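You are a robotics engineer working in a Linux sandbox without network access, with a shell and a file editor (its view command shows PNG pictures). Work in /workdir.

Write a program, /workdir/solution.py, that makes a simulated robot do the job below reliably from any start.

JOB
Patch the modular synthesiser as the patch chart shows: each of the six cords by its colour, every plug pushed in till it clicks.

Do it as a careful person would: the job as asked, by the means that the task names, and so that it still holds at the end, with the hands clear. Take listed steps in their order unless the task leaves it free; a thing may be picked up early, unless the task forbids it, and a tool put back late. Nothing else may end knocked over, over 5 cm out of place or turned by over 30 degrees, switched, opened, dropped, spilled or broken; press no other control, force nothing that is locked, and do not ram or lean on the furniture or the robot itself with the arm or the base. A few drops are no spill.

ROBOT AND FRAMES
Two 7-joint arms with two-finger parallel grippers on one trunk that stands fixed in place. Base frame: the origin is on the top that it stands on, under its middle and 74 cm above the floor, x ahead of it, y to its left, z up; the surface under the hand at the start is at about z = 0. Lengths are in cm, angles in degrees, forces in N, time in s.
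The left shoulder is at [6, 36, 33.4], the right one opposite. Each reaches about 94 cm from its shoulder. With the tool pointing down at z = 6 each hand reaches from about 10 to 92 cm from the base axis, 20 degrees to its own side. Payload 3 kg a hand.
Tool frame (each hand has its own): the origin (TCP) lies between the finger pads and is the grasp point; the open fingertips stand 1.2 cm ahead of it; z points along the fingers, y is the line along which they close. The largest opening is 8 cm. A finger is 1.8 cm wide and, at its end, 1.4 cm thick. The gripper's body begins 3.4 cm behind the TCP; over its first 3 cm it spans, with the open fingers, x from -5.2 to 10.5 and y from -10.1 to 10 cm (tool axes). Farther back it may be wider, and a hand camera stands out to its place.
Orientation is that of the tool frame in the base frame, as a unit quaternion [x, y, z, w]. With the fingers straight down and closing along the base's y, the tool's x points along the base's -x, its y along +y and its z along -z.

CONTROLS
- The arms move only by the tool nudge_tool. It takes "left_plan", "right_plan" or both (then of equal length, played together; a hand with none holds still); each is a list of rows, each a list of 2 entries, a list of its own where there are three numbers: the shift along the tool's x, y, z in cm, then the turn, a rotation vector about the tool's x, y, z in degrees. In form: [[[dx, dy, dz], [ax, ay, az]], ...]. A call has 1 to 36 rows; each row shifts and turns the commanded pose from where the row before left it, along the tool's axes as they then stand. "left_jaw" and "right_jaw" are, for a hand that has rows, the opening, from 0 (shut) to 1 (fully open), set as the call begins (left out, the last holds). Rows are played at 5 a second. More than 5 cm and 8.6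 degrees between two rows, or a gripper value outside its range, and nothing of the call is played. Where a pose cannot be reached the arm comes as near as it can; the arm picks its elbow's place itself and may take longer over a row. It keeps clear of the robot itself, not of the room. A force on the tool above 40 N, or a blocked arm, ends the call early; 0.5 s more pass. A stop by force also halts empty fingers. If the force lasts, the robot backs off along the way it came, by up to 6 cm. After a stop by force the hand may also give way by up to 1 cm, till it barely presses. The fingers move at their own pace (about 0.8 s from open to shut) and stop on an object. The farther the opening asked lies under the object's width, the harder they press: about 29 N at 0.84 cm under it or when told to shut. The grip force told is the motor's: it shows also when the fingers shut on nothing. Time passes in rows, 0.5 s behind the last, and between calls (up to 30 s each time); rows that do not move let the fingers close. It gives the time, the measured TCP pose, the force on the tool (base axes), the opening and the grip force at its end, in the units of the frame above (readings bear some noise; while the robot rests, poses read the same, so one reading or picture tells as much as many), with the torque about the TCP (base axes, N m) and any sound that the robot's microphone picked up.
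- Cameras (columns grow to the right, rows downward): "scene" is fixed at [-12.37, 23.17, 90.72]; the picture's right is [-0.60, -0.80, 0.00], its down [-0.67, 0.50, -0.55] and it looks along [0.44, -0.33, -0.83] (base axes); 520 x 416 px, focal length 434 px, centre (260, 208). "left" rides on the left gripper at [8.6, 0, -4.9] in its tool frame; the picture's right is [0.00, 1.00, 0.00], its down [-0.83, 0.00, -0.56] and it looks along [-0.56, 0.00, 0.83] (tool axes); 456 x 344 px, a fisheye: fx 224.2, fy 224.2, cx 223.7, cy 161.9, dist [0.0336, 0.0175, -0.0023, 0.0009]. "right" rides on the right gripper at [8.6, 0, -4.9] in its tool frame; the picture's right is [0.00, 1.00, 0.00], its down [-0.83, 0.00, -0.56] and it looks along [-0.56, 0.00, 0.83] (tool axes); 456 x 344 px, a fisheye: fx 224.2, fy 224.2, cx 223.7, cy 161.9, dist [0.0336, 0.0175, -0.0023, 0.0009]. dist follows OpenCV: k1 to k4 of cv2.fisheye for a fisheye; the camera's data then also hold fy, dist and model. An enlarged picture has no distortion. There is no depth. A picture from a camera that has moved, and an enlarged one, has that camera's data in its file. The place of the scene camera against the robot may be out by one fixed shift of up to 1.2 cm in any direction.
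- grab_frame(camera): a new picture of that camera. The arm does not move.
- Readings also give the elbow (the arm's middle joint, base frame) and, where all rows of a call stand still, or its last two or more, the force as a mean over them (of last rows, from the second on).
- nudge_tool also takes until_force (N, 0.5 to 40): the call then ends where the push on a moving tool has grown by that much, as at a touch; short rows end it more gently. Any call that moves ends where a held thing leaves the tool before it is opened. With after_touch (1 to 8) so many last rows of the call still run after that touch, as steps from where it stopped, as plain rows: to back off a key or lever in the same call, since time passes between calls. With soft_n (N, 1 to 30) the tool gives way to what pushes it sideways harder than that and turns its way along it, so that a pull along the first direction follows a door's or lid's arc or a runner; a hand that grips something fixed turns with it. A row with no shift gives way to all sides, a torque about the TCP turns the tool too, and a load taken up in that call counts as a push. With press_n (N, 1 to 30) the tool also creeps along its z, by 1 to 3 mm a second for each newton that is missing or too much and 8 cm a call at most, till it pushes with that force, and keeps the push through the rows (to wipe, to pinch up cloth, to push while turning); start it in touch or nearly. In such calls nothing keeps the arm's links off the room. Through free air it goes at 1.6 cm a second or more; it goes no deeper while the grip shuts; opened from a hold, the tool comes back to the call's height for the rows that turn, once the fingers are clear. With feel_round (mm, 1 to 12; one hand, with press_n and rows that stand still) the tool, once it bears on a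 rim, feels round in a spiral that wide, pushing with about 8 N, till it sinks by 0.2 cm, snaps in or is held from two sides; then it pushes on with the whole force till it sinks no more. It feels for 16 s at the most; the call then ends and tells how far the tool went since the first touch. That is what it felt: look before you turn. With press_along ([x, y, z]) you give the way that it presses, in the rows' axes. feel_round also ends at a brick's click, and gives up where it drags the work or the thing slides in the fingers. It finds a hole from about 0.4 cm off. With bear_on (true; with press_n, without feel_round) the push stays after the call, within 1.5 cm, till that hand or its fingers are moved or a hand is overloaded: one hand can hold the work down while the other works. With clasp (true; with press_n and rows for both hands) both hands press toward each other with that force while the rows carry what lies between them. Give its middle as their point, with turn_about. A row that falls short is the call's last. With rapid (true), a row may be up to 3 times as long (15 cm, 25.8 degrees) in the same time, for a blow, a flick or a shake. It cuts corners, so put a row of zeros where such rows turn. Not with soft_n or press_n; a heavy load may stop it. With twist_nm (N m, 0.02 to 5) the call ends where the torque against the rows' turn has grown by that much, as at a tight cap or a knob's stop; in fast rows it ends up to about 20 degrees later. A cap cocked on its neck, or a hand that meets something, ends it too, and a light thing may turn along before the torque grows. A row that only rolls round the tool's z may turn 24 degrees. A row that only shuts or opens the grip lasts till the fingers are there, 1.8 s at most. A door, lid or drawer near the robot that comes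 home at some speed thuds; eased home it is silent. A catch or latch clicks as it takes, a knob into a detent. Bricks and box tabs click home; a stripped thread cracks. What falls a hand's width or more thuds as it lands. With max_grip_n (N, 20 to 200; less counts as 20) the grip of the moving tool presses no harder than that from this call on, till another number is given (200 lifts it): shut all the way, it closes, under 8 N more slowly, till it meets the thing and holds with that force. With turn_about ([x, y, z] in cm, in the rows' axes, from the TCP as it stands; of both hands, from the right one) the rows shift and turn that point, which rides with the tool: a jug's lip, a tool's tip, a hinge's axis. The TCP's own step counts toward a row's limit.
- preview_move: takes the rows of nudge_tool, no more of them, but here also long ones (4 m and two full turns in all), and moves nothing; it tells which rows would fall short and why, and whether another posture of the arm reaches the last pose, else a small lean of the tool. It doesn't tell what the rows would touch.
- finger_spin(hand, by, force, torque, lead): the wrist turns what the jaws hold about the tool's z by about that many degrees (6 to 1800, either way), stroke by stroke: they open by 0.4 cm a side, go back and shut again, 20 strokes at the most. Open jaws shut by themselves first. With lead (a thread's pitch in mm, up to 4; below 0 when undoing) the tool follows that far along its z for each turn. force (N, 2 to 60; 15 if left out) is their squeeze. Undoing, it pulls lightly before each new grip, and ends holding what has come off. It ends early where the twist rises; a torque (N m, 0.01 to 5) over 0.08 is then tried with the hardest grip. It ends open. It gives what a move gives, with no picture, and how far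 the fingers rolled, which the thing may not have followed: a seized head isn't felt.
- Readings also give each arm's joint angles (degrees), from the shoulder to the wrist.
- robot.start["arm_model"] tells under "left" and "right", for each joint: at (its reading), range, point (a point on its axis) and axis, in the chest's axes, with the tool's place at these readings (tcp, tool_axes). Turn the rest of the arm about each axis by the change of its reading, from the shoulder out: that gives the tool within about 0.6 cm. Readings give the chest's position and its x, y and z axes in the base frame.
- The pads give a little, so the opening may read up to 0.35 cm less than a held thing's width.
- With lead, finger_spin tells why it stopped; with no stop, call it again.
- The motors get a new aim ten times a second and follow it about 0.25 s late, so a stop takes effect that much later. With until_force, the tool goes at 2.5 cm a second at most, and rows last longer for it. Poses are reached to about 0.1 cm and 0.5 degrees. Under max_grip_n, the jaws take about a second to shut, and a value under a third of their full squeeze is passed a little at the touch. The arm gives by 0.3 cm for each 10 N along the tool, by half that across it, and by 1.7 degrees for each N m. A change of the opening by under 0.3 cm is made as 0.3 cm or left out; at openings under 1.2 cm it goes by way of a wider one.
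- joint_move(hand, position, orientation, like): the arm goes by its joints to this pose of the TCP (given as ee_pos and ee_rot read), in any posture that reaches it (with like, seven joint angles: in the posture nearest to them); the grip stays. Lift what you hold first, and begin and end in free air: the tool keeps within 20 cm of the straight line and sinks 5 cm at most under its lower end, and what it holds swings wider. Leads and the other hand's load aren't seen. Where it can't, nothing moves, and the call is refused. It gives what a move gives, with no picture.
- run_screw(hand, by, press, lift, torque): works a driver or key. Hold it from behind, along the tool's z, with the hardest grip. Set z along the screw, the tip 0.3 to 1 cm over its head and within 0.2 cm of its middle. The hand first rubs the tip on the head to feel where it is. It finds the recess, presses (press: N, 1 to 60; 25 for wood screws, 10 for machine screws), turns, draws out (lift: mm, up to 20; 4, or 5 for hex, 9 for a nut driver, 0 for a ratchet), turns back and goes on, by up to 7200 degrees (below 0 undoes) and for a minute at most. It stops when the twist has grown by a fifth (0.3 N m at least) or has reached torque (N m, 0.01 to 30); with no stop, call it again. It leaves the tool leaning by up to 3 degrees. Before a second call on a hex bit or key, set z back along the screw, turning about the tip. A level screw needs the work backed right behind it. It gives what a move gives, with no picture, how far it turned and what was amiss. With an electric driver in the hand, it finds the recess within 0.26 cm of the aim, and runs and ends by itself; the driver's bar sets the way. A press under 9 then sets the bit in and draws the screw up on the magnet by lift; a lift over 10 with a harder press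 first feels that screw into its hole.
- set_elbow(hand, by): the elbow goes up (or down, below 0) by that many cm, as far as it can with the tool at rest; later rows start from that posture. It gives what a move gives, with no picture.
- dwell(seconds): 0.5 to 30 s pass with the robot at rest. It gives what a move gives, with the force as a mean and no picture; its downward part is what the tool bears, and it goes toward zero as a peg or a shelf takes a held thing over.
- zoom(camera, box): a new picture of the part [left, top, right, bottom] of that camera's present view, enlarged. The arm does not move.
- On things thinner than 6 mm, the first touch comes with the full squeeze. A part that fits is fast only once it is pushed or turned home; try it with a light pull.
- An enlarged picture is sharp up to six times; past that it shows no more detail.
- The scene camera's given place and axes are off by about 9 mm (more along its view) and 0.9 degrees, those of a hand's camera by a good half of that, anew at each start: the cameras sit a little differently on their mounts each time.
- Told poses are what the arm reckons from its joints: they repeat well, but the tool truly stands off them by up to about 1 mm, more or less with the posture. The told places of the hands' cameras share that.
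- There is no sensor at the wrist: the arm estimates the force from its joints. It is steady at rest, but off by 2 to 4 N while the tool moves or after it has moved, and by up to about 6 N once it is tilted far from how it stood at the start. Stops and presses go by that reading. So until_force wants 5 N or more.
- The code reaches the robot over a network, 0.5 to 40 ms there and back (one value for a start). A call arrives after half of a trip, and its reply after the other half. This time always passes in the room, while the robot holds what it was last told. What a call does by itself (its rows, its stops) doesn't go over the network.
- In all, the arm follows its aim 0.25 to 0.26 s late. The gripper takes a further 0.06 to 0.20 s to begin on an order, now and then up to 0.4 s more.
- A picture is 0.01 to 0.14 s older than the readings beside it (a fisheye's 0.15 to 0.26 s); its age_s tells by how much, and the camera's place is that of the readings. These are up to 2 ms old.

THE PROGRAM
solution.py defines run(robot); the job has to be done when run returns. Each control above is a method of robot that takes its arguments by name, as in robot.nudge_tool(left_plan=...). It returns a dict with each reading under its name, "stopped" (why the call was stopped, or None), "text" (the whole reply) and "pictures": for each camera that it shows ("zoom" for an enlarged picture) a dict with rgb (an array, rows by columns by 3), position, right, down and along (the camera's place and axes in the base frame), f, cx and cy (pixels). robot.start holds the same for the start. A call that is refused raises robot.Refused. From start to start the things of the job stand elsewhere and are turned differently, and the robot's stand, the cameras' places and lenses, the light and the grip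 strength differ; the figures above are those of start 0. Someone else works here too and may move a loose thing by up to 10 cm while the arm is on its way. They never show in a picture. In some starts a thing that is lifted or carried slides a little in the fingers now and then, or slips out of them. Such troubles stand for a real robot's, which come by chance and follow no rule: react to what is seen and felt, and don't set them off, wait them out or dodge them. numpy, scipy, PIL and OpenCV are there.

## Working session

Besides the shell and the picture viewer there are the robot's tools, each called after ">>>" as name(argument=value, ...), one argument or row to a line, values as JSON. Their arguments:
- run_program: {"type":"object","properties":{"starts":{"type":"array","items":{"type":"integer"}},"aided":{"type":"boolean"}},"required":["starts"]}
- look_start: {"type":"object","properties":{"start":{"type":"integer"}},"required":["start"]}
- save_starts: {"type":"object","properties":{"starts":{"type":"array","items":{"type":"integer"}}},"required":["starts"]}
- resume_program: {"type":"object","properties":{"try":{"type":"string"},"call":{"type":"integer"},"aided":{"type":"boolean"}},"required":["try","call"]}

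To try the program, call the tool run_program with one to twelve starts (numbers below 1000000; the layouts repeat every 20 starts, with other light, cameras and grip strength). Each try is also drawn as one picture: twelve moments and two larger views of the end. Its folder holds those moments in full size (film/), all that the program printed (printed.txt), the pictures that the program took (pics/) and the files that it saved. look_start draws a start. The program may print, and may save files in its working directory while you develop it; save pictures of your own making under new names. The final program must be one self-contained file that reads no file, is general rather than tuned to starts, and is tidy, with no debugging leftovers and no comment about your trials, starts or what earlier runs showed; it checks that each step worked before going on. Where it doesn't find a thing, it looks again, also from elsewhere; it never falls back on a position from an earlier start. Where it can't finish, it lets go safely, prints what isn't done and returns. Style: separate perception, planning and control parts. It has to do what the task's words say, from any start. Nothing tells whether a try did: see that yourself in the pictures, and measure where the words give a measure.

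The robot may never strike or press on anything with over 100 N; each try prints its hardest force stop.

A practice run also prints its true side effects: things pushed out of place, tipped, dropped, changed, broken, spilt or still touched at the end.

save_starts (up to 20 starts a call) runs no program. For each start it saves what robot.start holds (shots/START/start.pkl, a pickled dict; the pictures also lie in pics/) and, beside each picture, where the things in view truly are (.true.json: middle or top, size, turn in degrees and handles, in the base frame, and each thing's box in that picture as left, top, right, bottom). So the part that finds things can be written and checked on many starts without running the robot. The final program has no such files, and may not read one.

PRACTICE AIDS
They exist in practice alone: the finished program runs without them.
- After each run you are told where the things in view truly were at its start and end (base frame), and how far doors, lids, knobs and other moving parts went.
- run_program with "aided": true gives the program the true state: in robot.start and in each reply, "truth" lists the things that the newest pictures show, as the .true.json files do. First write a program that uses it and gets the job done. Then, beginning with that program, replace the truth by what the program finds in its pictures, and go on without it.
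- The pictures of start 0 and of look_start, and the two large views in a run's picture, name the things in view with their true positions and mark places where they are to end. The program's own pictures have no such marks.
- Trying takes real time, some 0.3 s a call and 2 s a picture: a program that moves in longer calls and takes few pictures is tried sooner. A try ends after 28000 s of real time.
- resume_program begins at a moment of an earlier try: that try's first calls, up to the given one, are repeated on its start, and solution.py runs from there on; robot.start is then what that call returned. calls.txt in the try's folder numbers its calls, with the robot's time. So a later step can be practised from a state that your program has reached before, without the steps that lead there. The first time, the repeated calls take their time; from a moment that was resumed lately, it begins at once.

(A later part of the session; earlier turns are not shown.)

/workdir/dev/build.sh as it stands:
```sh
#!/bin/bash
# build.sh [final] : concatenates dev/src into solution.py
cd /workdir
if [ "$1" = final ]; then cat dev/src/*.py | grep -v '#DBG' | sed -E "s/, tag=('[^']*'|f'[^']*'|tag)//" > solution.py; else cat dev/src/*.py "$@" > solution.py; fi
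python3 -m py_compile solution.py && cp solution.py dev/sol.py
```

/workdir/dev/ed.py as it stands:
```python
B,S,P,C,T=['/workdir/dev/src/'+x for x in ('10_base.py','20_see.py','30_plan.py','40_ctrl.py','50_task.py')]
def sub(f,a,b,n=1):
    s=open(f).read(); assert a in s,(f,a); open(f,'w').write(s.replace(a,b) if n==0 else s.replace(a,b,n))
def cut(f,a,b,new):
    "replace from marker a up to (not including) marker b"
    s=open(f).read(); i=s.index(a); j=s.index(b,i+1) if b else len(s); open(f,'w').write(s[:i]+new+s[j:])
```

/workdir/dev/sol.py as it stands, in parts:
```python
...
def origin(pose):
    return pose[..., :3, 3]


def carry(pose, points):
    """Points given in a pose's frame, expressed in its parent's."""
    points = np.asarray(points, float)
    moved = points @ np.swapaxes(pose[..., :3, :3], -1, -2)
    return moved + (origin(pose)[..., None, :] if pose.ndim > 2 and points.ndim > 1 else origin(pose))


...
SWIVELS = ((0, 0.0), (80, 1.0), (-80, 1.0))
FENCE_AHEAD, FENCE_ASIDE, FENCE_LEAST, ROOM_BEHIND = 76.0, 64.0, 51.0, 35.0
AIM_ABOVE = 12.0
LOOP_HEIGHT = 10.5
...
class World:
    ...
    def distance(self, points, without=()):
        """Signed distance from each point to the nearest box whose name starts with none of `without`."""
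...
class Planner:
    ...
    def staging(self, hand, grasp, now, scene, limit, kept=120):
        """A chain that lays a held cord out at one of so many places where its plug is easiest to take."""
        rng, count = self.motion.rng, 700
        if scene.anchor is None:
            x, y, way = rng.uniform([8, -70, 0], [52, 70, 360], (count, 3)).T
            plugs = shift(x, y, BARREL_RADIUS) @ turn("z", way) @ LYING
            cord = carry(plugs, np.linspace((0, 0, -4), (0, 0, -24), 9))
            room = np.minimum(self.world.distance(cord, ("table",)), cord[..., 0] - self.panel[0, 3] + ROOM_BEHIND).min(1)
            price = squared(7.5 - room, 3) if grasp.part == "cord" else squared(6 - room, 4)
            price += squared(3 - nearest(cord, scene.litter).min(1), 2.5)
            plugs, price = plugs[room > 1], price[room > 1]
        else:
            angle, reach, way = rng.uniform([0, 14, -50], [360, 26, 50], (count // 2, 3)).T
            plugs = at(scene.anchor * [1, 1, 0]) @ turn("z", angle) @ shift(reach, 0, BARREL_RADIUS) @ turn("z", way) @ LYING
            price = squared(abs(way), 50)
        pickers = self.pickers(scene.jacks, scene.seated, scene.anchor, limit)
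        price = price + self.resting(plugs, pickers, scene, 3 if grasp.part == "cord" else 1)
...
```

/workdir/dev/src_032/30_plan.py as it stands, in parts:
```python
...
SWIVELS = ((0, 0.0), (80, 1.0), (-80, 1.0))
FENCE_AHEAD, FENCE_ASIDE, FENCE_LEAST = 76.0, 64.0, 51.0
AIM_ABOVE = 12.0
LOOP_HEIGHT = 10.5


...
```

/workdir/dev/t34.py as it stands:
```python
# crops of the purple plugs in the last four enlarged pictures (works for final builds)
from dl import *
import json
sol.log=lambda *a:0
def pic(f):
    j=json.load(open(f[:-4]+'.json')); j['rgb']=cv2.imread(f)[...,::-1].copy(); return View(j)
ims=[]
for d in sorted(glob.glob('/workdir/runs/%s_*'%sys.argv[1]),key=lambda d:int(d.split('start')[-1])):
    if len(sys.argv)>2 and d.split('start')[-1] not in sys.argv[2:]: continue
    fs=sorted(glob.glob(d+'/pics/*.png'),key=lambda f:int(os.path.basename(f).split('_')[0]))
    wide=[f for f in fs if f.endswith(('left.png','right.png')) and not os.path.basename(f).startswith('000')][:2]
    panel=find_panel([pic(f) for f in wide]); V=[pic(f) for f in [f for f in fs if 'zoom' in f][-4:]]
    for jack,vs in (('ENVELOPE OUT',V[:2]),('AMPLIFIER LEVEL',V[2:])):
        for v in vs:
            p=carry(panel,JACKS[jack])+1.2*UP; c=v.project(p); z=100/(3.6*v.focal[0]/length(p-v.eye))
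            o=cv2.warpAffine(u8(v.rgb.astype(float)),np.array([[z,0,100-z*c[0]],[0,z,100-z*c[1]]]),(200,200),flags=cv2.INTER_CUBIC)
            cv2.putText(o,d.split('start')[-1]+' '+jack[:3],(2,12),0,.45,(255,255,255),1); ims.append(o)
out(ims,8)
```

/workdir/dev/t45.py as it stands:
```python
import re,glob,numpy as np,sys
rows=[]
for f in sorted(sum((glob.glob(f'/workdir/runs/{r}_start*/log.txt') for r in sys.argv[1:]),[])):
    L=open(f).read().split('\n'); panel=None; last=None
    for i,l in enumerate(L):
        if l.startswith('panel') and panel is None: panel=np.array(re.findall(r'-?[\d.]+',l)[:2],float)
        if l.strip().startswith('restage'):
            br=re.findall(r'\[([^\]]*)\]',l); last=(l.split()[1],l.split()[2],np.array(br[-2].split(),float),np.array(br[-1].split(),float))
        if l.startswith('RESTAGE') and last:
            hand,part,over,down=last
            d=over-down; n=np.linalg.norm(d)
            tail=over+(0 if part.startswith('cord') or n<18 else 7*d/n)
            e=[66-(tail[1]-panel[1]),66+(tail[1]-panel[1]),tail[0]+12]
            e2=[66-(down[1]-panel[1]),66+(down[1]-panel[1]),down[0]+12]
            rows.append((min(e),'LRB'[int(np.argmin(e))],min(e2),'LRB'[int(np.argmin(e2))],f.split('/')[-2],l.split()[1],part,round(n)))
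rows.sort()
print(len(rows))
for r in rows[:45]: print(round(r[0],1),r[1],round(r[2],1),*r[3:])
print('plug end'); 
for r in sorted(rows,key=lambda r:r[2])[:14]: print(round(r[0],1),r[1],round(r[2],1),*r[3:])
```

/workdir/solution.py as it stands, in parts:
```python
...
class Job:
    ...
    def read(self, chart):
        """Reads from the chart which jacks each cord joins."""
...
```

```bash
cd /workdir; grep -h '^panel' runs/040_start*/log.txt runs/032_start*/log.txt | awk '{print $2,$3,$4,$5,$6,$7}' | head -24 | cut -c1-40 | paste - - - ; cp -r dev/src dev/src_040; cd dev; python3 - <<'E'
from ed import *
sub(P,"FENCE_AHEAD, FENCE_ASIDE, FENCE_LEAST, ROOM_BEHIND = 76.0, 64.0, 51.0, 35.0\n","FENCE_AHEAD, FENCE_ASIDE, FENCE_LEAST = 76.0, 64.0, 51.0\n# How far from the synthesiser's middle a cord may be laid and still be well away from the table's edges.\nROOM_BEHIND, ROOM_ASIDE = 35.0, 59.0\n")
sub(P,"""            room = np.minimum(self.world.distance(cord, ("table",)), cord[..., 0] - self.panel[0, 3] + ROOM_BEHIND).min(1)
""","""            ends = carry(plugs, [(0, 0, -4), (0, 0, -24 if grasp.part == "cord" else -30)]) - origin(self.panel)
            room = np.c_[self.world.distance(cord, ("table",)), ROOM_BEHIND + ends[..., 0], ROOM_ASIDE - abs(ends[..., 1])].min(1)
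""")
E
./build.sh; cat t2.py | head -60; python3 t34.py 040
```

```text
[ 33.62 -16.5 5. ] 0.25	[ 33.88 -16.07 5. ] 0.0	[ 34. -16.7 5. ] -0.85
[33.65 13.57 5. ] -0.55 0.94615564981467	[ 34.12 -16.8 5. ] 0.7500000000000001	[ 34.08 -16.77 5. ] 0.7
[33.35 -7. 5. ] -0.15 0.9232589236635068	[ 33.82 -16.8 5. ] 1.0	[33.78 -7.3 5. ] 0.7 0.9149485082349174
[ 32.58 -16.57 5. ] -1.3	[ 29.27 -16.57 5. ] 0.44999999999999996	[32.92 -7.2 5. ] -0.3 0.8992312940742825
[ 33.58 -17.2 5. ] -0.4999999999999999	[ 34.12 -17. 5. ] -0.4	[32.58 13.93 5. ] 0.25 0.933108071279707
[ 34. -11.7 5. ] 0.6499999999999999	[ 33.8 -16.8 5. ] 0.9500000000000004	[ 33.58 -16.93 5. ] 0.10000000000000003
[33.38 -7.08 5. ] 0.4 0.9032470302199364	[33.75 -6.7 5. ] 1.25 0.8805430743161189	[ 27.65 -16.7 5. ] -0.55
[ 34. -17.2 5. ] -0.15	[34.38 -6.88 5. ] 1.1 0.9090939730824343	[33. -7.08 5. ] 0.44999999999999996 0.91
import sys;sys.path.insert(0,'/workdir/dev')
import os,sol,mock,time,json,glob,pickle,numpy as np,traceback
from sol import *
VERB=int(sys.argv[1])
def lg(*a):
    s=' '.join(map(str,a))
    if VERB>1 and not s.startswith('   shot') or VERB==1 and not s.startswith(('   t=','   shot','  p','  h','  o','  aim','  known','  RES','   holes')): print(s)
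    if s.startswith('   NOWAY') and os.environ.get('STOP'): print(s); pickle.dump((job.world.boxes,a,n),open('/workdir/tmp/noway.pkl','wb')); sys.exit()
sol.log=lg
L=pickle.load(open('/workdir/dev/layouts.pkl','rb'))
def truth(n):
    P={c:[] for c in CORD_COLOURS}; panel=L[n][0]
    for f in glob.glob(f'/workdir/shots/{n}/pics/*.true.json'):
        t=json.load(open(f)); T=t['things'] if isinstance(t,dict) else t
        for x in T:
            if x['name'].endswith('patch plug'):
                c=x['name'].split()[0]; p=np.array(x['centre']); a=np.radians(x['yaw']+90); d=np.array([np.cos(a),np.sin(a),0])
                if d@(origin(panel)-p)*0+d[1]*(origin(panel)[1]-p[1])<0: d=-d
                q=frame(p+1.4*d,d,UP)
                if all(length(origin(q)-origin(o))>1 for o in P[c]): P[c].append(q)
    return P
PATCH={'red':['KEYS PITCH','OSCILLATOR PITCH'],'yellow':['KEYS GATE','ENVELOPE GATE'],'blue':['OSCILLATOR TRIANGLE','FILTER INPUT'],'green':['WOBBLE SINE','FILTER SWEEP'],'orange':['FILTER OUT','AMPLIFIER INPUT'],'purple':['ENVELOPE OUT','AMPLIFIER LEVEL']}
for n in map(int,sys.argv[2:]):
    panel,chart=L[n]; P=truth(n); R=mock.Mock(sol,n); cur={}
    for c,(x,y) in dict(red=(-18,27),yellow=(-5,28),blue=(9,29),green=(-16,-27),orange=(-6,-28),purple=(7,-27)).items():
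        if not P[c]: P[c]=[frame(carry(panel,(x+d,y,-4.4)),(0,-np.sign(y),0),UP) for d in (-2,2)]
    sol.find_panel=lambda v:panel; sol.find_chart=lambda v:chart; sol.calibrate=lambda v,p:(np.eye(4),p)
    sol.refine_chart=lambda v,c:(c,1); sol.read_chart=lambda v,c:PATCH; sol.tint=lambda v,c:c
    sol.find_plugs=lambda v,c,pts:[p for p in P[c] if len(pts) and length(pts-origin(p)).min()<1.5]
    sol.fit_plug=lambda v,c,p,*a,**k:(p,1.); sol.refine_panel=lambda v,p,j,t:p
    sol.cord_under_fingers=lambda *a:False; sol.pickle=type('x',(),dict(dump=staticmethod(lambda *a:0)))
    def U(p): # U-shaped cord behind a pair of plugs
        a=p[0]; b=p[1] if len(p)>1 else a@shift(y=4*(1 if (a@shift(y=4))[0,3]<a[0,3] else -1))
        C=[lifted(q@shift(z=-z),.2) for q in (a,b) for z in np.arange(6,17,1.5)]
        return C+[lifted(between(a,b,.5)@shift(z=-18.5)@turn('x',90),.2)]
    C={c:U(P[c]) for c in P}
    sol.find_cord=lambda v,c,pts:[p for p in C[c] if len(pts) and length(pts-origin(p)).min()<1]
    def lfc(v,c,pts):
        A=lambda l:np.reshape(l,(-1,4,4)); pl=sol.find_plugs(v,c,pts); pc=sol.find_cord(v,c,pts)
        bl=[p@shift(y=y,z=-z) for p in pl for z in np.arange(.3,2.5,.3) for y in (-.3,.3)]
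        return Seen(A(pl),A(pc),A(bl+[p@shift(z=z) for p in pc for z in (-.5,0,.5)]),A(bl))
    sol.hangs_on_finger=lambda *a:rng.random()<.1; sol.look_for_cord=lfc; sol.inspect_jack=lambda *a:(1,False)
    job=Job(R); costs=[]
    job.report=lambda w,m:(last.__setitem__(0,f'{w}: {m}'),VERB and print('MISHAP',w,m))
    def pk(colour,grasp,chain):
        R.held=dict(cord=.3,sleeve=.6,barrel=1.08)[grasp.part]; return Job.pick(job,colour,grasp,chain)
    rng=np.random.default_rng(n); SC=float(os.environ.get('SC',0))
    def ho(colour,plan,grip):
        costs.append(f'{plan.pick.hand[0]}{plan.pick.cost:.0f}/{plan.insertion.cost:.0f}/{plan.cost:.0f}'); R.held=1.08
        if plan.landing is None: P[colour][:]=[]
        return Job.hand_over(job,colour,plan,grip)
    def ld(colour,plan,scene,idle):
        C[colour]=[]; R.held=1.08; bias=np.r_[rng.normal(0,SC,2),0]
        def low(chain):
            Job.lower(job,chain); P[colour][:]=[at(bias+origin(chain.poses[0])-origin(plan.offer.poses[0]))@plan.landing@turn('x',rng.normal(0,7*SC))]
            if chain is not plan.offer: costs.append('R')
        def le(*a):
            r=Job.loose_end(job,*a)
            if r is None: costs.append('blind')
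            return r if r is None else np.reshape(r,(-1,4,4))
```

View /workdir/tmp/a.png

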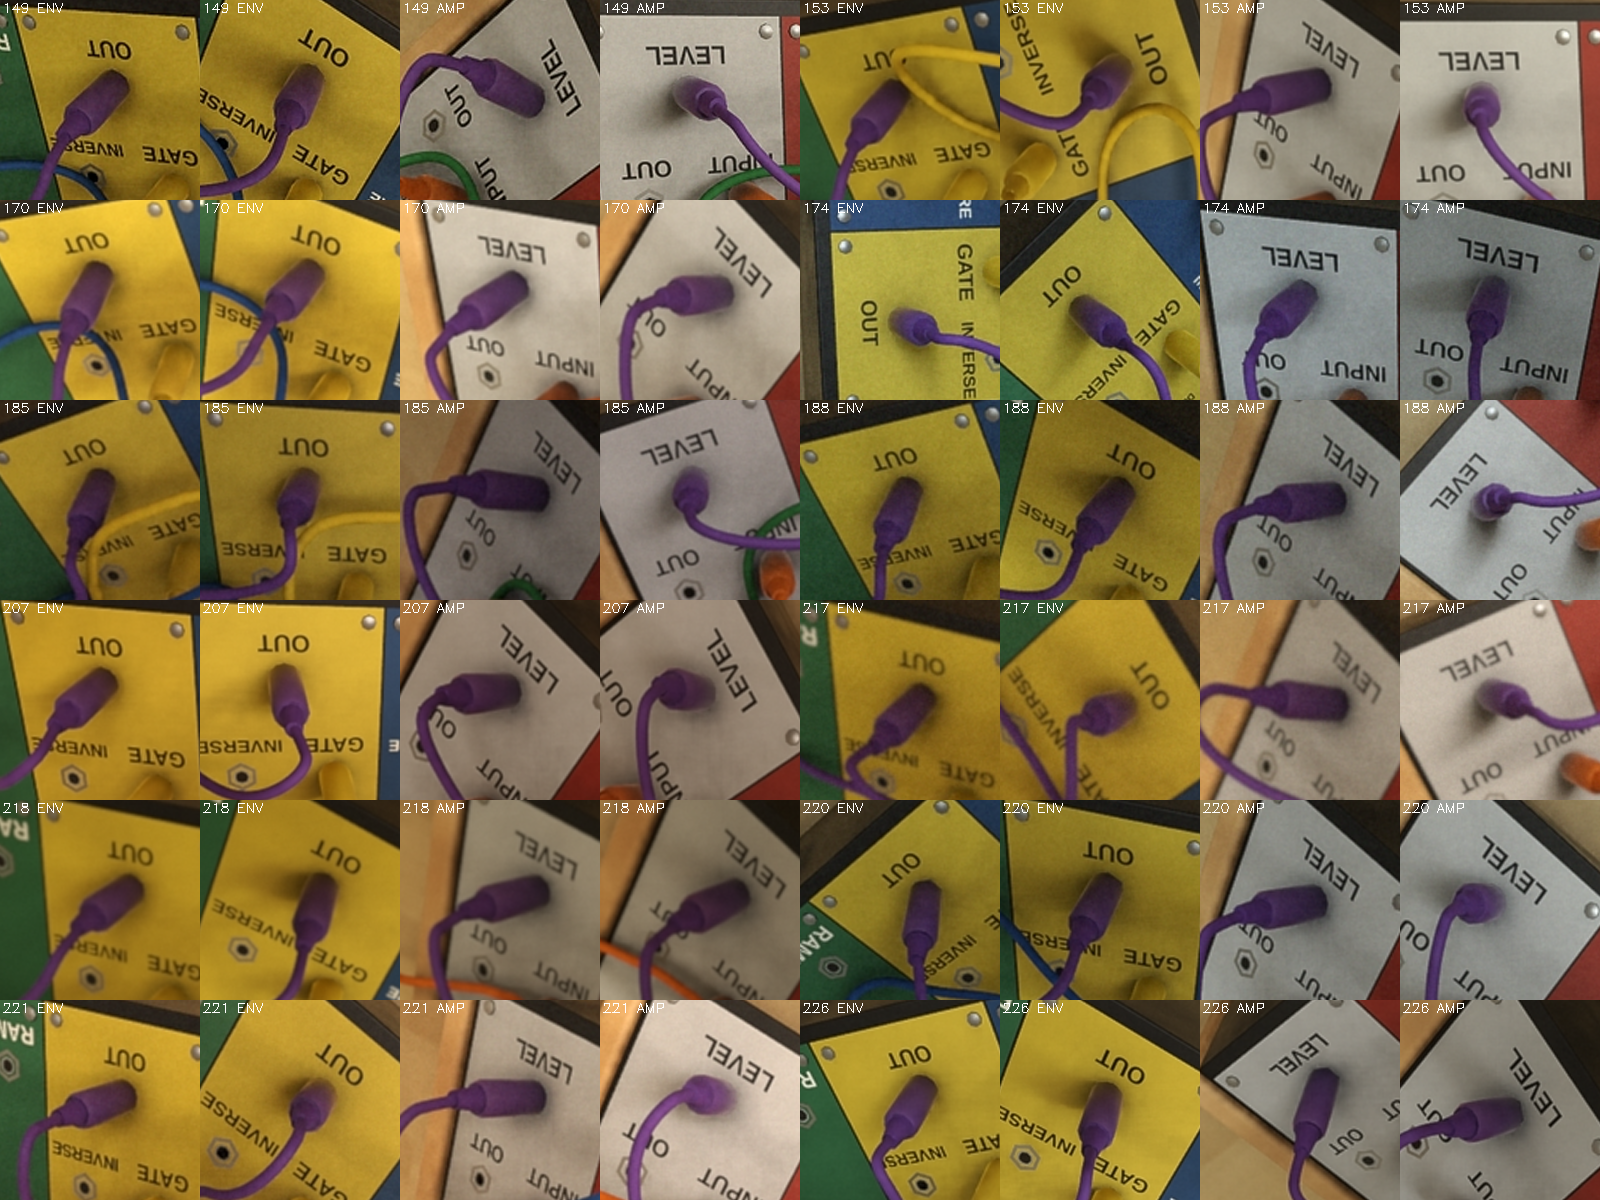

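```bash
cd /workdir
mkdir -p tmp/m tmp/m2; (cd tmp/m; KEEL=0.1 SC=2 timeout 570 python3 ../../dev/t2.py 0 0 1 2 3 4 5 6 7 8 9 > ../mockA.txt 2>&1 &) ; (cd tmp/m2; KEEL=0.1 SC=2 timeout 570 python3 ../../dev/t2.py 0 10 11 12 13 14 15 16 17 18 19 > ../mockB.txt 2>&1 ); sleep 2; cat tmp/mockA.txt tmp/mockB.txt | cut -c1-260
```

```text
numpy/_core/fromnumeric.py:3860: RuntimeWarning: Mean of empty slice.
  return _methods._mean(a, axis=axis, dtype=dtype,
numpy/_core/_methods.py:136: RuntimeWarning: invalid value encountered in divide
  ret = um.true_divide(
0 -16.0 (rc0:6) r0/0/5 r1/0/3 | (rb0:2) R r1/0/6 [tpko] (lb0:5) R r3/0/10 PROUD r1/0/4 | (rb0:4) r1/0/4 r2/0/3 | (rb0:3) r1/0/3 r1/0/3 | r2/0/4 r2/0/5 | r1/1/7 (rb0:7) r3/0/6 | [] sim 1513 cpu 31
1 -16.0 (rc0:6) r0/0/11 r3/0/5 | (rb0:2) r0/1/13 (rb0:4) r3/1/5 | (lc1:3) r1/0/3 r1/0/3 | (rb0:3) r2/0/4 r2/0/5 | (rb1:1) r0/0/4 r2/2/7 [tpko] (lb0:1) r1/2/6 | r4/4/16 r2/0/6 | [] sim 1444 cpu 38
2 13.0 (lb0:4) l1/0/7 l2/0/3 | (lb0:2) l3/1/7 l2/0/4 | (lc0:3) l1/1/6 l2/0/4 | (lb0:2) R l0/2/6 (lb0:1) l2/0/4 | (lb1:2) l2/1/7 l2/0/4 | r2/0/4 l1/0/4 | [] sim 1408 cpu 40
3 -19.0 (rc0:4) r0/0/4 r2/0/3 | (rb0:1) r0/0/2 r2/0/4 | l4/0/7 [tpko] (rb0:1) r1/0/4 r1/0/2 | r1/0/3 r3/0/5 | r1/0/3 r1/0/3 | r2/0/4 r1/0/2 | [] sim 1297 cpu 30
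4 -17.0 (rc0:6) r2/0/10 r2/0/5 | (rb2:2) r0/0/5 r2/0/4 | r2/0/5 r2/0/3 | r2/0/3 r1/0/3 | r2/0/4 r1/0/3 | (rb0:1) r1/0/4 r1/0/3 | [] sim 1231 cpu 29
5 -18.0 (rc0:3) R r0/0/7 r1/0/4 [tpko] (lb0:13) (rb1:6) r2/0/4 | (rb0:1) R r1/0/6 (rb0:2) r1/0/4 | r1/0/3 r2/0/3 PROUD PROUD | r2/0/3 r1/0/3 | (lb0:2) r1/0/3 r3/0/5 | r2/0/4 r1/0/3 | [] sim 1496 cpu 29
6 -5.0 (rc1:8) r2/0/12 l2/1/4 | (lb0:6) R r1/0/11 [tpko] (lb0:5) r3/0/13 (rb2:5) r2/0/4 | (rb0:6) r1/0/3 r1/2/4 | (rb0:3) r2/2/6 r1/0/3 | (rb0:4) r1/0/2 r1/0/4 PROUD | R r2/0/5 [tpko] (lb0:4) r5/0/8 r2/0/3 | [] sim 1666 cpu 44
7 -6.0 (lc0:9) l1/2/4 r1/0/2 [tpko] (lb0:2) r1/0/4 | (lb0:8) r3/0/7 r2/0/4 | (rb2:1) r1/1/5 r1/0/3 [tpko] (lb0:1) r2/0/3 | r2/1/4 PROUD r1/0/3 | (rb0:2) r2/0/4 r1/0/3 | r2/0/6 l2/0/4 | [] sim 1479 cpu 33
8 -16.0 (rc0:3) r1/0/3 r1/0/3 | (rb0:2) r1/0/3 r1/0/4 | (rc0:4) r0/0/4 r2/0/5 | (rc0:2) r0/0/3 r1/0/3 | (lb0:3) r1/0/3 r2/0/5 [tpko] (lb0:1) r1/0/3 | r2/0/5 r2/0/4 | [] sim 1422 cpu 36
9 -16.0 (rc0:3) r1/0/3 r1/0/3 | (rc0:2) r0/0/2 r1/0/3 | (rb0:3) r3/0/6 r1/0/3 | r2/0/3 r1/0/3 | r2/0/4 [tpko] (lb0:3) r1/0/3 r1/0/4 | r2/0/4 r1/0/4 | [] sim 1338 cpu 29
10 -16.0 (lb1:2) R r1/0/8 (rb0:2) r1/0/3 | (rb0:2) r2/0/7 r2/0/4 | (lb2:1) r1/0/4 r1/0/3 | r2/0/3 r2/0/4 | (lb1:1) r1/0/3 r2/0/4 | r2/0/4 r1/0/2 | [] sim 1331 cpu 28
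11 -12.0 (rc1:3) r0/0/2 r1/0/3 [tpko] (lb0:1) r1/0/3 | (ls1:9) r3/0/6 r1/0/3 | (rb2:4) r2/0/7 r2/0/4 | R r3/0/6 r1/0/3 [tpko] (lb0:1) r2/0/4 | r1/0/2 r1/0/4 | r2/0/5 PROUD r1/0/3 | [] sim 1445 cpu 26
numpy/_core/fromnumeric.py:3860: RuntimeWarning: Mean of empty slice.
  return _methods._mean(a, axis=axis, dtype=dtype,
numpy/_core/_methods.py:136: RuntimeWarning: invalid value encountered in divide
  ret = um.true_divide(
12 -20.0 (rc0:5) r1/0/8 r1/0/3 | (rb0:2) r0/0/6 r1/0/4 | (ls1:9) r3/0/5 r1/0/3 | r2/0/3 r1/0/3 | r1/0/3 r1/0/3 [tpko] (lb0:1) r1/0/4 | r2/1/6 r3/0/6 | [] sim 1334 cpu 29
13 -16.0 (rc0:2) R r2/0/6 r1/0/3 [tpko] (lb0:13) (lb0:4) r1/0/3 | (rb0:1) r0/0/3 r1/0/3 | (lb2:5) r3/0/7 r2/0/4 | (rc0:2) r1/0/3 r2/0/5 [tpko] (lb0:1) r1/0/3 | (rb1:1) r2/0/5 r3/0/5 | (rb1:1) r1/0/4 r1/0/4 | [] sim 1599 cpu 38
14 12.0 (lb2:5) R l2/0/7 l2/0/4 | (rb0:7) r1/0/5 l2/0/4 | (lc0:5) l0/0/9 (lb0:4) l3/0/4 | (rb0:4) l1/2/13 (lb0:4) l1/0/4 | l2/0/6 l1/1/4 | r2/0/5 l2/0/4 | [] sim 1390 cpu 41
15 -13.0 (rc0:3) r0/0/8 r2/0/4 | (rc0:3) r1/0/8 r3/0/5 [tpko] (lb0:8) r4/0/6 | (rb0:2) R r1/0/3 r1/0/3 | r2/0/3 [tpko] (lb0:2) r1/0/2 r1/0/4 | (lb0:4) r2/0/5 PROUD r1/0/3 | r2/0/5 r1/0/4 | [] sim 1509 cpu 32
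16 -17.0 (rc0:3) R r1/0/6 [tpko] (lb0:6) r4/0/10 r1/0/3 | (rb0:2) R r1/0/3 (rb0:0) r1/0/3 | (rc1:3) r0/0/3 r1/0/3 [tpko] (lb0:1) r1/0/3 | (rc0:2) r0/0/2 r3/0/5 | r2/0/4 [tpko] (lb0:3) r2/0/4 r2/0/5 | r2/0/5 r1/0/3 | [] sim 1633 cpu 40
17 -16.0 (rc0:5) r1/0/4 r2/0/5 | (rb0:2) r1/0/6 [tpko] (lb0:2) R r1/0/7 [tpko] (lb0:3) r1/0/7 r1/0/4 | (lb2:3) R r1/0/2 r1/0/3 | (lb0:6) r1/0/2 r1/0/3 | r1/0/3 r1/0/4 | r2/0/6 r2/0/4 [tpko] (lb0:6) r1/0/3 [tpko] (lb0:4) r2/0/5 [tpko] (lb0:4) r1/0/3 | [] sim 17
18 -5.0 (rc0:9) r3/0/6 r1/0/2 | (lb0:3) r1/0/4 r1/0/3 PROUD | (rb1:4) r1/0/4 PROUD l1/0/3 | (rs0:4) r2/2/6 r1/0/4 | r2/0/4 r2/0/4 [tpko] (lb0:1) r1/0/3 | r2/0/5 [tpko] (lb0:2) r3/0/7 l2/0/6 | [] sim 1555 cpu 34
19 -6.0 (rc1:7) R r2/0/11 (rb0:1) r1/0/2 | (ls0:7) r2/0/11 r2/0/4 | (rb2:3) r0/2/4 r2/0/4 | (rs0:2) r1/2/4 r1/0/4 | r2/0/3 r1/0/3 | R r2/0/5 [tpko] (lb0:2) r1/0/5 (lb0:0) l1/0/3 | [] sim 1484 cpu 37
```

```bash
cd /workdir; sed -n 420,805p dev/src/50_task.py
```

```text
        for take in take @ shift(z=np.array([0, -0.17, -0.34])):
            rig.move(taker, take, step=0.7, until_force=14, opening=TAKE_OPENING)
            if rig.grip(taker, 0) <= GRIPPED["barrel"][1]:
                break
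        self.check_hold(taker)
        grip = squared_up(inverse(rig.pose(taker)) @ tool @ grip)
        self.let_go(giver, 3)
        self.held = (taker, Grasp(None, SLANTING))
        rig.move(giver, plan.offer.poses[-1], step=1.5)
        rig.note = dict(colour=colour, holder=taker, grip=grip)  #DBG
        views = []
        for pose in (take @ turn("z", -ROLL), take @ turn("z", ROLL)):
            rig.move(taker, pose)
            views.append(in_tool(rig.look(giver, carry(pose @ grip, (0, 0, -1)), 3, tag='held'), rig.pose(taker)))
        views.append(in_tool(rig.look(taker, carry(pose @ grip, (0, 0, -1)), 3, tag='held'), rig.pose(taker)))
        self.check_hold(taker)
        grip = self.measure(colour, taker, views, grip, (0, 1))
        log('  held', origin(grip), rotation_vector(grip))  #DBG
        rig.move(taker, take)
        self.park(giver)
        return grip

    # ---------------------------------------------------------------------------- at the jack

    def aim(self, hand, jack, facing):
        """For a hand that hovers over a jack: the pose of a plug at home in it, with its x axis facing the given way."""
        panel = self.panels[hand]
        view = self.rig.look(hand, carry(panel, JACKS[jack]) + 1.5 * UP, 5.5, tag='aim')
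        return frame(carry(refine_panel(view, panel, jack, self.seated), JACKS[jack]), -UP, facing)

    def insert(self, colour, hand, jack, grip, facing):
        """Puts the held plug into the jack and pushes it home; where it doesn't click, clears the way and tries again."""
        rig = self.rig
        seat = frame(carry(self.panels[hand], JACKS[jack]), -UP, facing) @ inverse(grip)
        rig.move(hand, shift(z=6) @ seat, step=2.5)
        rig.move(hand, shift(z=AIM_HEIGHT) @ seat, step=1.2, until_force=15)
        self.check_hold(hand)
        rig.note = dict(colour=colour, holder=hand, grip=grip, jack=jack, seated=dict(self.seated))  #DBG
        plug = self.aim(hand, jack, facing)
        for reach in SWEEPS:
            if reach:
                self.sweep(hand, plug @ TAKE, reach)
            home = self.push_home(hand, plug, grip) and (reach == SWEEPS[-1] or not self.stands_proud(hand, plug))
            log('  RESULT', colour, jack, hand, home, rig.state['time_s'])  #DBG
            if home:
                self.seat(jack, colour)
                self.rise(hand)
                return self.park(hand)
            self.draw_out(hand, shift(z=2 * CORD_RADIUS) @ plug @ TAKE)
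            self.check_hold(hand)
            grip = inverse(TAKE)
        raise Mishap("the plug does not click")

    def seat(self, jack, colour):
        self.seated[jack] = colour
        self.world.put(f"plug {jack}", at(self.planner.mouth(jack) + 1.9 * UP), (0, 0, 1.6), BARREL_RADIUS)

    def unseat(self, jack):
        del self.seated[jack]
        self.world.drop(f"plug {jack}")

    def push_home(self, hand, plug, grip):
        """Brings the held plug into its jack, pushes and lets go; tells whether it clicked."""
        rig, seat, clicks = self.rig, plug @ inverse(grip), self.rig.clicks
        self.find_hole(hand, seat)
        if rig.clicks == clicks:
            self.push(hand, seat, (14, 19, 24))
        if rig.clicks == clicks:
            self.depth(hand, seat)
        self.let_go(hand, LOOSE_OPENING)
        if rig.clicks == clicks:
            self.push_by_shoulder(hand, plug)
        if rig.clicks > clicks:
            self.press_on(hand)
        return rig.clicks > clicks

    def press_on(self, hand):
        """Takes a fresh hold of a plug that has clicked, and presses it the last bit of its way."""
        rig = self.rig
        rig.grip(hand, 0)
        if self.grips(hand, "barrel") or self.grips(hand, "sleeve"):
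            rig.press(hand, 18)
            rig.press(hand, 4)
        rig.grip(hand, LOOSE_OPENING)

    def stands_proud(self, hand, plug):
        """Whether the fingertips catch a plug's barrel at a height which it would not reach if it were at home."""
        rig, height = self.rig, PANEL_HEIGHT + BARREL_LENGTH + FINGERTIP
        for _ in range(3):
            rig.move(hand, lifted(plug, height + 0.2), step=1.0, until_force=15)
            if abs(rig.pose(hand)[2, 3] - height - 0.2) < 0.07:
                break
        caught = rig.grip(hand, 0) > GRIPPED["barrel"][0] and rig.pose(hand)[2, 3] > height + 0.12
        log('  GAUGE', hand, caught, round(rig.pose(hand)[2, 3] - height, 2), rig.width(hand))  #DBG
        rig.grip(hand, LOOSE_OPENING)
        return caught

    def depth(self, hand, seat):
        """How far the pin is in its jack, as long as the plug stands upright in it."""
        offset = origin(self.rig.pose(hand)) - origin(seat)
        log('  peck', offset[2].round(2), offset[:2], self.rig.force(hand))  #DBG
        if length(offset[:2]) > 0.55 and offset[2] < PIN_LENGTH - 0.3:
            raise Mishap("the plug keels over")
        return PIN_LENGTH - offset[2]

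    def find_hole(self, hand, seat):
        """Lowers the pin gently into the jack; where it meets the rim, feels round for the hole."""
        rig = self.rig
        for x, feel in ((0, 3), (0.3, 5), (-0.3, 5)):
            rig.go(hand, shift(z=PIN_LENGTH + 0.6) @ seat @ shift(x), step=0.5)
            rig.go(hand, shift(z=PIN_LENGTH - 0.8) @ seat @ shift(x), step=0.15, until_force=9)
            if self.depth(hand, seat) > 0.35:
                return
            rig.press(hand, 11, feel)
            if self.depth(hand, seat) > 0.5:
                return
            self.check_hold(hand)
        raise Mishap("the pin does not find the hole")

    def push(self, hand, seat, forces):
        """Pushes harder and harder, at last feeling round, till the plug clicks or the fingers slide on past it."""
        rig, clicks = self.rig, self.rig.clicks
        for force, feel in [(force, None) for force in forces] + [(forces[-1], 2)]:
            rig.press(hand, force, feel)
            if rig.clicks > clicks or rig.pose(hand)[2, 3] < seat[2, 3] - 0.25:
                break
        log('  push', rig.clicks > clicks, rig.force(hand), origin(rig.pose(hand)) - origin(seat))  #DBG
        rig.press(hand, 4)

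    def push_by_shoulder(self, hand, plug):
        """Pushes a plug by its sleeve, where the fingertips can't slide past the barrel."""
        rig, seat = self.rig, plug @ shift(z=-BARREL_LENGTH - FINGERTIP)
        rig.move(hand, shift(z=0.8) @ seat, step=1.0, until_force=15)
        rig.grip(hand, 0)
        if self.grips(hand, "sleeve"):
            self.push(hand, seat, (14, 20, 25, 29))
        rig.grip(hand, LOOSE_OPENING)

    def take_standing(self, hand, tool):
        """Closes the fingers where the barrel of a plug should stand in its jack; tells whether they find one."""
        self.rig.move(hand, tool, step=0.7, until_force=15)
        return self.rig.grip(hand, 0) > GRIPPED["barrel"][0]

    def draw_out(self, hand, tool):
        """Pulls a plug out of its jack, if the fingers find one."""
        rig, pops = self.rig, self.rig.pops
        if self.take_standing(hand, tool):
            self.check_hold(hand)
            if rig.go(hand, shift(z=AIM_HEIGHT) @ tool, step=0.15, until_force=32):
                raise Mishap("the plug does not come out")
            self.pulled += rig.pops - pops
            self.check_hold(hand)
            self.held = (hand, Grasp(None, SLANTING))

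    def sweep(self, hand, seat, reach):
        """Strokes outward from a jack with the held plug's pin, to push away a cord that lies under the barrel."""
        low = shift(z=PIN_LENGTH + 0.1) @ seat
        for angle in np.arange(0, 360, 60):
            self.rig.go(hand, low, at(carry(turn("z", angle), (reach, 0, 0))) @ low, step=0.4, until_force=8)
        self.rig.go(hand, shift(z=0.5) @ low, step=0.4)

    def reach_plug(self, jack, cord_way):
        """Brings an open hand over a plug that should be in its jack; returns the hand and the plug's pose."""
        chain = min((self.planner.insertion(hand, jack, cord_way, self.seated, astride=True) for hand in HANDS),
                    key=lambda chain: chain.cost)
        if np.isinf(chain.cost):
            raise Mishap(f"no hand can reach {jack}")
        self.park(OTHER[chain.hand])
        self.enter(chain)
        self.rig.move(chain.hand, shift(z=4.5) @ chain.poses[-1], opening=PICK_OPENING)
        return chain.hand, self.aim(chain.hand, jack, chain.poses[-1][:3, 0])

    def unplug(self, colour):
        """Pulls out the one plug of a cord whose other end is out of reach, and lays it down."""
        jack = next(jack for jack in self.patch[colour] if jack in self.seated)
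        log('UNPLUG', colour, jack)  #DBG
        self.failures[colour].append(self.hints[colour])
        self.forget(colour, self.hints[colour])
        hand, plug = self.reach_plug(jack, unit((self.hints[colour] - self.planner.mouth(jack)) * [1, 1, 0]))
        self.draw_out(hand, plug @ TAKE)
        self.unseat(jack)
        self.recover(colour)

    # ---------------------------------------------------------------------------- when a step fails

    def report(self, what, mishap):
        log('MISHAP', what, mishap, self.rig.state['time_s'])  #DBG
        if isinstance(mishap, ValueError): import traceback; log('BUG', traceback.format_exc()); print('BUG', mishap)  #DBG
        if 1: return  #DBG
        print(f"{what}: {mishap}.")

    def back_off(self, hand):
        """Opens a hand that carries nothing, and draws it back from whatever it is close to."""
        rig = self.rig
        rig.grip(hand, max(rig.width(hand), PICK_OPENING))
        place = origin(rig.pose(hand))
        if self.world.distance(place) < 6 or length(place - origin(rig.pose(OTHER[hand]))) < 9:
            rig.go(hand, rig.pose(hand) @ shift(z=-7), step=1.5, until_force=15)
        if place[2] < OVER_PLUGS + 1 and rig.pose(hand)[2, 2] < -0.5:
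            self.rise(hand)

    def put_down(self, colour):
        """Lifts what a hand holds clear and lays it out on the table."""
        rig, (hand, grasp), scene = self.rig, self.held, self.scene(colour)
        if not self.grips(hand, grasp.part):
            grasp = Grasp(None, shift(x=2) @ GIVE)
        self.park(OTHER[hand])
        self.rise(hand, OVER_PLUGS)
        if scene.anchor is None:
            hoisting = self.planner.hoisting(hand, rig.pose(hand), rig.joints(hand))
            log('   hoist', round(hoisting.cost, 1), origin(hoisting.poses[-1]))  #DBG
            self.lift(hand, hoisting.poses[-1] if np.isfinite(hoisting.cost) else lifted(rig.pose(hand), OUT_OF_LOOPS))
        else:
            self.lift(hand, slackened(rig.pose(hand), scene.anchor))
            self.rise(hand, OVER_PLUGS + 4)
        stagings = (self.planner.staging(hand, grasp, rig.joints(hand), scene, EASY, kept) for kept in (120, 700))
        staging = next((staging for staging in stagings if np.isfinite(staging.cost)), None)
        if staging is None:
            raise Mishap("there is no place to lay the cord")
        self.lay(colour, staging, scene.anchor)

    def abandon(self, colour):
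        """Lets go of a cord where the hand is, as low as it gets."""
        rig, hand = self.rig, self.held[0]
        if rig.width(hand) > EMPTY:
            rig.go(hand, lifted(rig.pose(hand), 3), step=1.0, until_force=TUG)
        self.forget(colour, origin(rig.pose(hand)))
        self.let_go(hand, self.motion.widest(rig.pose(hand)))

    def recover(self, colour):
        """Leaves both hands empty and clear, with the cord on the table if a hand still has it."""
        for attempt in range(4):
            try:
                if self.held and (attempt > 1 or self.rig.width(self.held[0]) <= EMPTY):
                    self.abandon(colour)
                for hand in HANDS:
                    if not self.held or self.held[0] != hand:
                        self.back_off(hand)
                return self.held and self.put_down(colour)
            except self.troubles as mishap:
                self.report("Getting clear", mishap)

    # ---------------------------------------------------------------------------- the job

    def carry_out(self, colour, plan, scene, idle):
        """Takes a plug from the table through both hands into its jack."""
        rig, giver, taker = self.rig, plan.offer.hand, plan.take.hand
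        grip = self.pick(colour, plan.grasp, plan.pick)
        self.enter(plan.offer, leash(origin(rig.pose(giver)), scene.anchor))
        if scene.anchor is None:
            self.land(colour, plan, scene, idle)
        grip = self.hand_over(colour, plan, grip)
        self.enter(plan.insertion, leash_to_jack(origin(rig.pose(taker)), scene.anchor, plan.landing))
        if scene.anchor is not None:
            rig.move(taker, plan.insertion.poses[1], step=1.0, until_force=TUG)
        self.insert(colour, taker, plan.jack, grip, plan.insertion.poses[-1][:3, 0])

    def advance(self, colour, idle):
        """One step with a cord: plugs in one end, or else gets it to lie where that can be done.

        The more steps have been idle, the more awkward a step may be before an easier way round is sought.
        """
        rig = self.rig  #DBG
        self.locate(colour)
        scene = self.scene(colour)
        for limit in (EASY + 1.5 * idle, UTMOST, UTMOST) if scene.anchor is None or idle < 7 else ():
            plan = self.planner.transfer(scene, min(limit, UTMOST))
            if plan is not None:
                log('PLAN', colour, round(plan.cost, 1), plan.pick.hand, plan.jack, rig.state['time_s'], '' if plan.landing is None else (origin(plan.landing), heading(plan.landing[:3, 2]).round()))  #DBG
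                return self.carry_out(colour, plan, scene, idle)
            plan = self.planner.restaging(scene, min(limit + 2, UTMOST)) if scene.anchor is None or idle < 5 else None
            if plan is not None:
                log('RESTAGE', colour, rig.state['time_s'])  #DBG
                self.pick(colour, *plan[:2])
                return self.lay(colour, plan[2], scene.anchor)
        if scene.anchor is None:
            raise Impasse("no hand can take it")
        self.unplug(colour)

    def connect(self, colour, steps):
        """Works on a cord till both its plugs are in, for so many steps at most."""
        idle = impasses = 0
        for _ in range(steps):
            left = self.open_jacks(colour)
            if not left or impasses == 3:
                return
            try:
                self.advance(colour, idle)
            except self.troubles as mishap:
                impasses += isinstance(mishap, Impasse)
                self.report(f"The {colour} cord", mishap)
                self.recover(colour)
            idle = idle + 1 if self.open_jacks(colour) == left else 0

    def doubtful(self):
        """The jacks whose plugs may have been tugged at, or are not plainly to be seen in them."""
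        panel, covers, holes = self.planner.panel, dict.fromkeys(self.seated, 0.0), set()
        for y, side in ((10, 0.3), (10, -0.4), (-10, 0.4), (-10, -0.3)):
            target = carry(panel, (-3, y, 1.5))
            try:
                hand = self.watch(target, 30, panel[:3, :3] @ (-0.7, side, 1), 20)
            except Mishap as mishap:
                self.report("Looking at the patch", mishap)
                continue
            self.rig.note = dict(seated=dict(self.seated), panel=self.panels[hand])  #DBG
            view = self.rig.look(hand, target, 12, tag='check')
            for jack, colour in self.seated.items():
                cover, hole = inspect_jack(view, self.panels[hand], jack, colour)
                covers[jack] = max(covers[jack], cover)
                holes |= {jack} if hole else set()
        log('CHECK', {j: round(float(c), 2) for j, c in covers.items()}, holes)  #DBG
        return [jack for jack, cover in covers.items() if cover < 0.35 or jack in holes | self.tugged]

    def feel_for(self, jack):
        """Presses a plug home if it is in its jack, and notes it if not."""
        clicks = self.rig.clicks
        hand, plug = self.reach_plug(jack, self.planner.panel[:3, 0])
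        if self.take_standing(hand, plug @ TAKE):
            self.press_on(hand)
            if self.stands_proud(hand, plug):
                self.push_by_shoulder(hand, plug)
                self.press_on(hand)
            self.pulled += self.rig.clicks > clicks
        else:
            self.rig.grip(hand, LOOSE_OPENING)
            self.forget(self.seated[jack], self.planner.mouth(jack))
            self.unseat(jack)
            self.pulled += 1
        self.tugged.discard(jack)
        self.rise(hand)

    def inspect(self):
        """Looks over the patch and feels for each doubtful plug; for all of them, if more were heard coming out."""
        doubtful = self.doubtful()
        for jack in sorted(reversed(self.seated), key=lambda jack: jack not in doubtful):
            try:
                if jack in doubtful or self.rig.pops > self.pulled:
                    self.feel_for(jack)
            except self.troubles as mishap:
                self.report(f"Checking {jack}", mishap)
                self.recover(None)
        self.pulled = self.rig.pops

    def withdraw(self):
        for hand in HANDS:
            try:
                self.park(hand)
            except self.troubles as mishap:
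                self.report("Parking", mishap)

    def order(self):
        """The cords from the back row to the front, so that no loop falls over an open jack."""
        def key(colour):
            places = np.array([JACKS[jack] for jack in self.patch[colour]])
            return -places[:, 0].sum(), np.ptp(places[:, 1])
        return sorted(self.patch, key=key)

    def undone(self):
        return [colour for colour in CORD_COLOURS if self.open_jacks(colour)]


GRIPPED = {"barrel": (0.92, 1.24), "sleeve": (0.48, 0.92), "cord": (-1, 0.7)}
EMPTY, PAD_MIDDLE, TUG, LEAST_SHARE = 0.03, 1.85, 11.0, 0.45
SWEEPS = (0, 1.0, 1.6)
ZONE_RADIUS = 17.0
SEARCH_ZONES = ((-16, 30), (6, 32), (-16, -30), (6, -32), (-20, 0), (-5, 48), (-5, -48), (14, 0))


def run(robot):
    job = Job(robot)
    t0 = time.time()  #DBG
    for _ in range(3):
        try:
            job.survey()
            break
        except job.troubles as mishap:
            job.report("Surveying the table", mishap)
    for steps in (9, 12, 12) if job.patch else ():
        for colour in job.order():
            job.connect(colour, steps)
            log('real', time.time() - t0)  #DBG
        job.inspect()
        if not job.undone():
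            break
    job.withdraw()
    print("Not patched: " + ", ".join(job.undone()) if job.undone() else "All six cords are patched.")
```

```bash
cd /workdir; python3 dev/seq.py 040 | cut -c1-330; cat dev/build.sh; dev/build.sh final; wc -l solution.py; awk 'length>132' solution.py | wc -l; grep -n "log(\|DBG\|truth\|pickle\|open(\|tag=\|note" solution.py | head -20
python3 - <<'E'
import ast,re,collections
s=open('/workdir/solution.py').read(); t=ast.parse(s)
names=collections.Counter(re.findall(r'[A-Za-z_][A-Za-z_0-9]*',s))
for n in ast.walk(t):
    if isinstance(n,(ast.FunctionDef,ast.ClassDef)) and names[n.name]<2: print('unused def',n.name)
    if isinstance(n,ast.Name) and isinstance(n.ctx,ast.Store) and names[n.id]<2: print('unused name',n.id,n.lineno)
    if isinstance(n,(ast.Import,ast.ImportFrom)):
        for a in n.names:
            if names[(a.asname or a.name)]<2: print('unused import',a.name)
for f in ast.walk(t):
    if isinstance(f,ast.FunctionDef):
        st={n.id for n in ast.walk(f) if isinstance(n,ast.Name) and isinstance(n.ctx,ast.Store)}|{a.arg for a in f.args.args}
        ld={n.id for n in ast.walk(f) if isinstance(n,ast.Name) and isinstance(n.ctx,ast.Load)}
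        u=st-ld-{'_','self'}
        if u: print(f.name,u)
E
```

```text
149 (Rc0/1) gR0+ gR1+ (Rc0/2) oR0+ oR1+ (Rb2/2) rR2+ rR2+ yR2+ yR1+ bR3+ bR2+ pR1+ pR1+ CHECK0.74
153 (Rc1/3) gR1/6/0 !iledn gR1/6/0 !iledn gR0/6/0+ (Rb1/3) gR1+ (Rb2/2) oR1+ (Rb301/1) oR1+ (Lb551/6) (Rs2/2) rR1+ (Rb1/2) rR1+ (Rb1/3) yR3+ yR3+ (Lb1/3) bR1+ bR1+ (Rb301/1) pR0+ pR1+ CHECK0.82
170 (Rc1/2) gR0/6/0+ gR1+ (Rb0/2) oR0 R+ oR3 R+ (Rb550/3) rR1+ rR2+ (Lb1/1) yR1+ yL1+ bR2+ bR3+ pR2+ pR1+ CHECK0.8
174 (Rb301/1) gR2+ gR1 <43N>+ (Lb1/2) oL0+ oR1+ (Lc1/3) rL1/6/0+ (Lb4/4) !siitw rL5+ (Rb4/3) yL1/7/2+ (Lb1/6) yL3+ bL2+ bL3+ pR1+ pL2+ CHECK0.85
185 (Rc0/2) gR0/7/0+ (Rs1/2) !tfcos (Rs5/7) !tfcos (Rs9/2) gR1+ (Rb2/4) oR1+ (Rb1/2) oR2+ rR2+ rR4+ yR2+ yR3+ (Lb1/2) bR1+ bR3+ (Rb1/1) pR1+ pR1+ CHECK0.42
188 (Rc1/1) gR0+ gR1+ (Rb301/1) !siitw (Rc1/1) oR0+ oR1+ (Lb551/2) ~thud !nhcti !nhcti !nhcti (Rc1/1) yR2+ yR1+ (Rs1/1) bR1+ bR3+ (Rb1/2) pR1+ pR1+ CHECK0.8 !nhcti !nhcti !nhcti CHECK0.87 !nhcti !nhcti !nhcti CHECK0.6
207 (Lc3/10) ~thud gR4+ (Lb551/5) T T ~thud gR2 !~ gR6 !~ (Rb305/1) !idnll (Rb305/1) !siitw UNP ~pop gR2+ !Lftcncc (Lb301/3) R oR1+ (Rb301/1) oR1+ (Rb553/1) rR3+ rL4+ yR2+ yR3+ bR3+ bR1+ (Rb1/2) pR4 R+ pL3+ CHECK0.48 (Rb551/7) !trhfs ~thud (Rb554/1) !siitw (Lb555/2) !siitw (Lb5510/2) !siitw UNP ~pop R gR2+ gR3+ CHECK0.62
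217 (Rc0/4) gR1+ gR1+ (Rc550/1) oR0+ oR1+ (Rc5/8) R rR3 R+ rR2 !siitw (Rb1/1) rR2+ yR2+ yR3+ bR1+ bR1+ (Rb1/1) pR1+ pR1+ CHECK0.81
218 (Rc0/9) gR2+ gR2+ (Lb3/5) (Rb2/3) oR1+ oR1+ (Rb302/3) rR1+ rL4+ yR2+ yR2+ bR2+ bR1+ pR1+ pR1+ CHECK0.87
220 (Rc0/4) gR0 !iledn gR0+ gR1+ (Rb1/3) oR1+ oR1+ rR4+ rL2+ yR2+ yR2+ bR1+ bR3+ pR2+ pR2+ CHECK0.92
221 (Rc1/6) gR0/8/0+ gR2+ (Rb0/2) oR0+ oR3+ (Rc4/5) rR0+ rR1+ yR2+ yR3+ (Lb301/1) bR3+ bR3+ (Rc0/3) pR0/3/3 R+ pR2+ CHECK0.77
226 (Lc302/7) gR1+ (Rb2/5) (Lb302/3) gL2+ (Lb3/7) oR4/7/0+ (Rb3/7) oR2+ (Rb4/5) rR4+ rR1+ (Rb2/4) yR2+ yR1+ bR2+ bR2+ (Rs1/2) !tfcos (Rs1/1) !siitw (Rb551/2) pR2+ (Rb1/4) T T (Rb301/2) (Rb1/3) pR2+ CHECK0.86
#!/bin/bash
# build.sh [final] : concatenates dev/src into solution.py
cd /workdir
if [ "$1" = final ]; then cat dev/src/*.py | grep -v '#DBG' | sed -E "s/, tag=('[^']*'|f'[^']*'|tag)//" > solution.py; else cat dev/src/*.py "$@" > solution.py; fi
python3 -m py_compile solution.py && cp solution.py dev/sol.py
2228 solution.py
0
213:    red, green, blue = np.moveaxis(np.log(np.asarray(rgb, np.float32) + 12), -1, 0)
293:    light = np.log(view.sample(view.rgb.max(2), points) + 15)
2159:        """Presses a plug home if it is in its jack, and notes it if not."""
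unused def run
```

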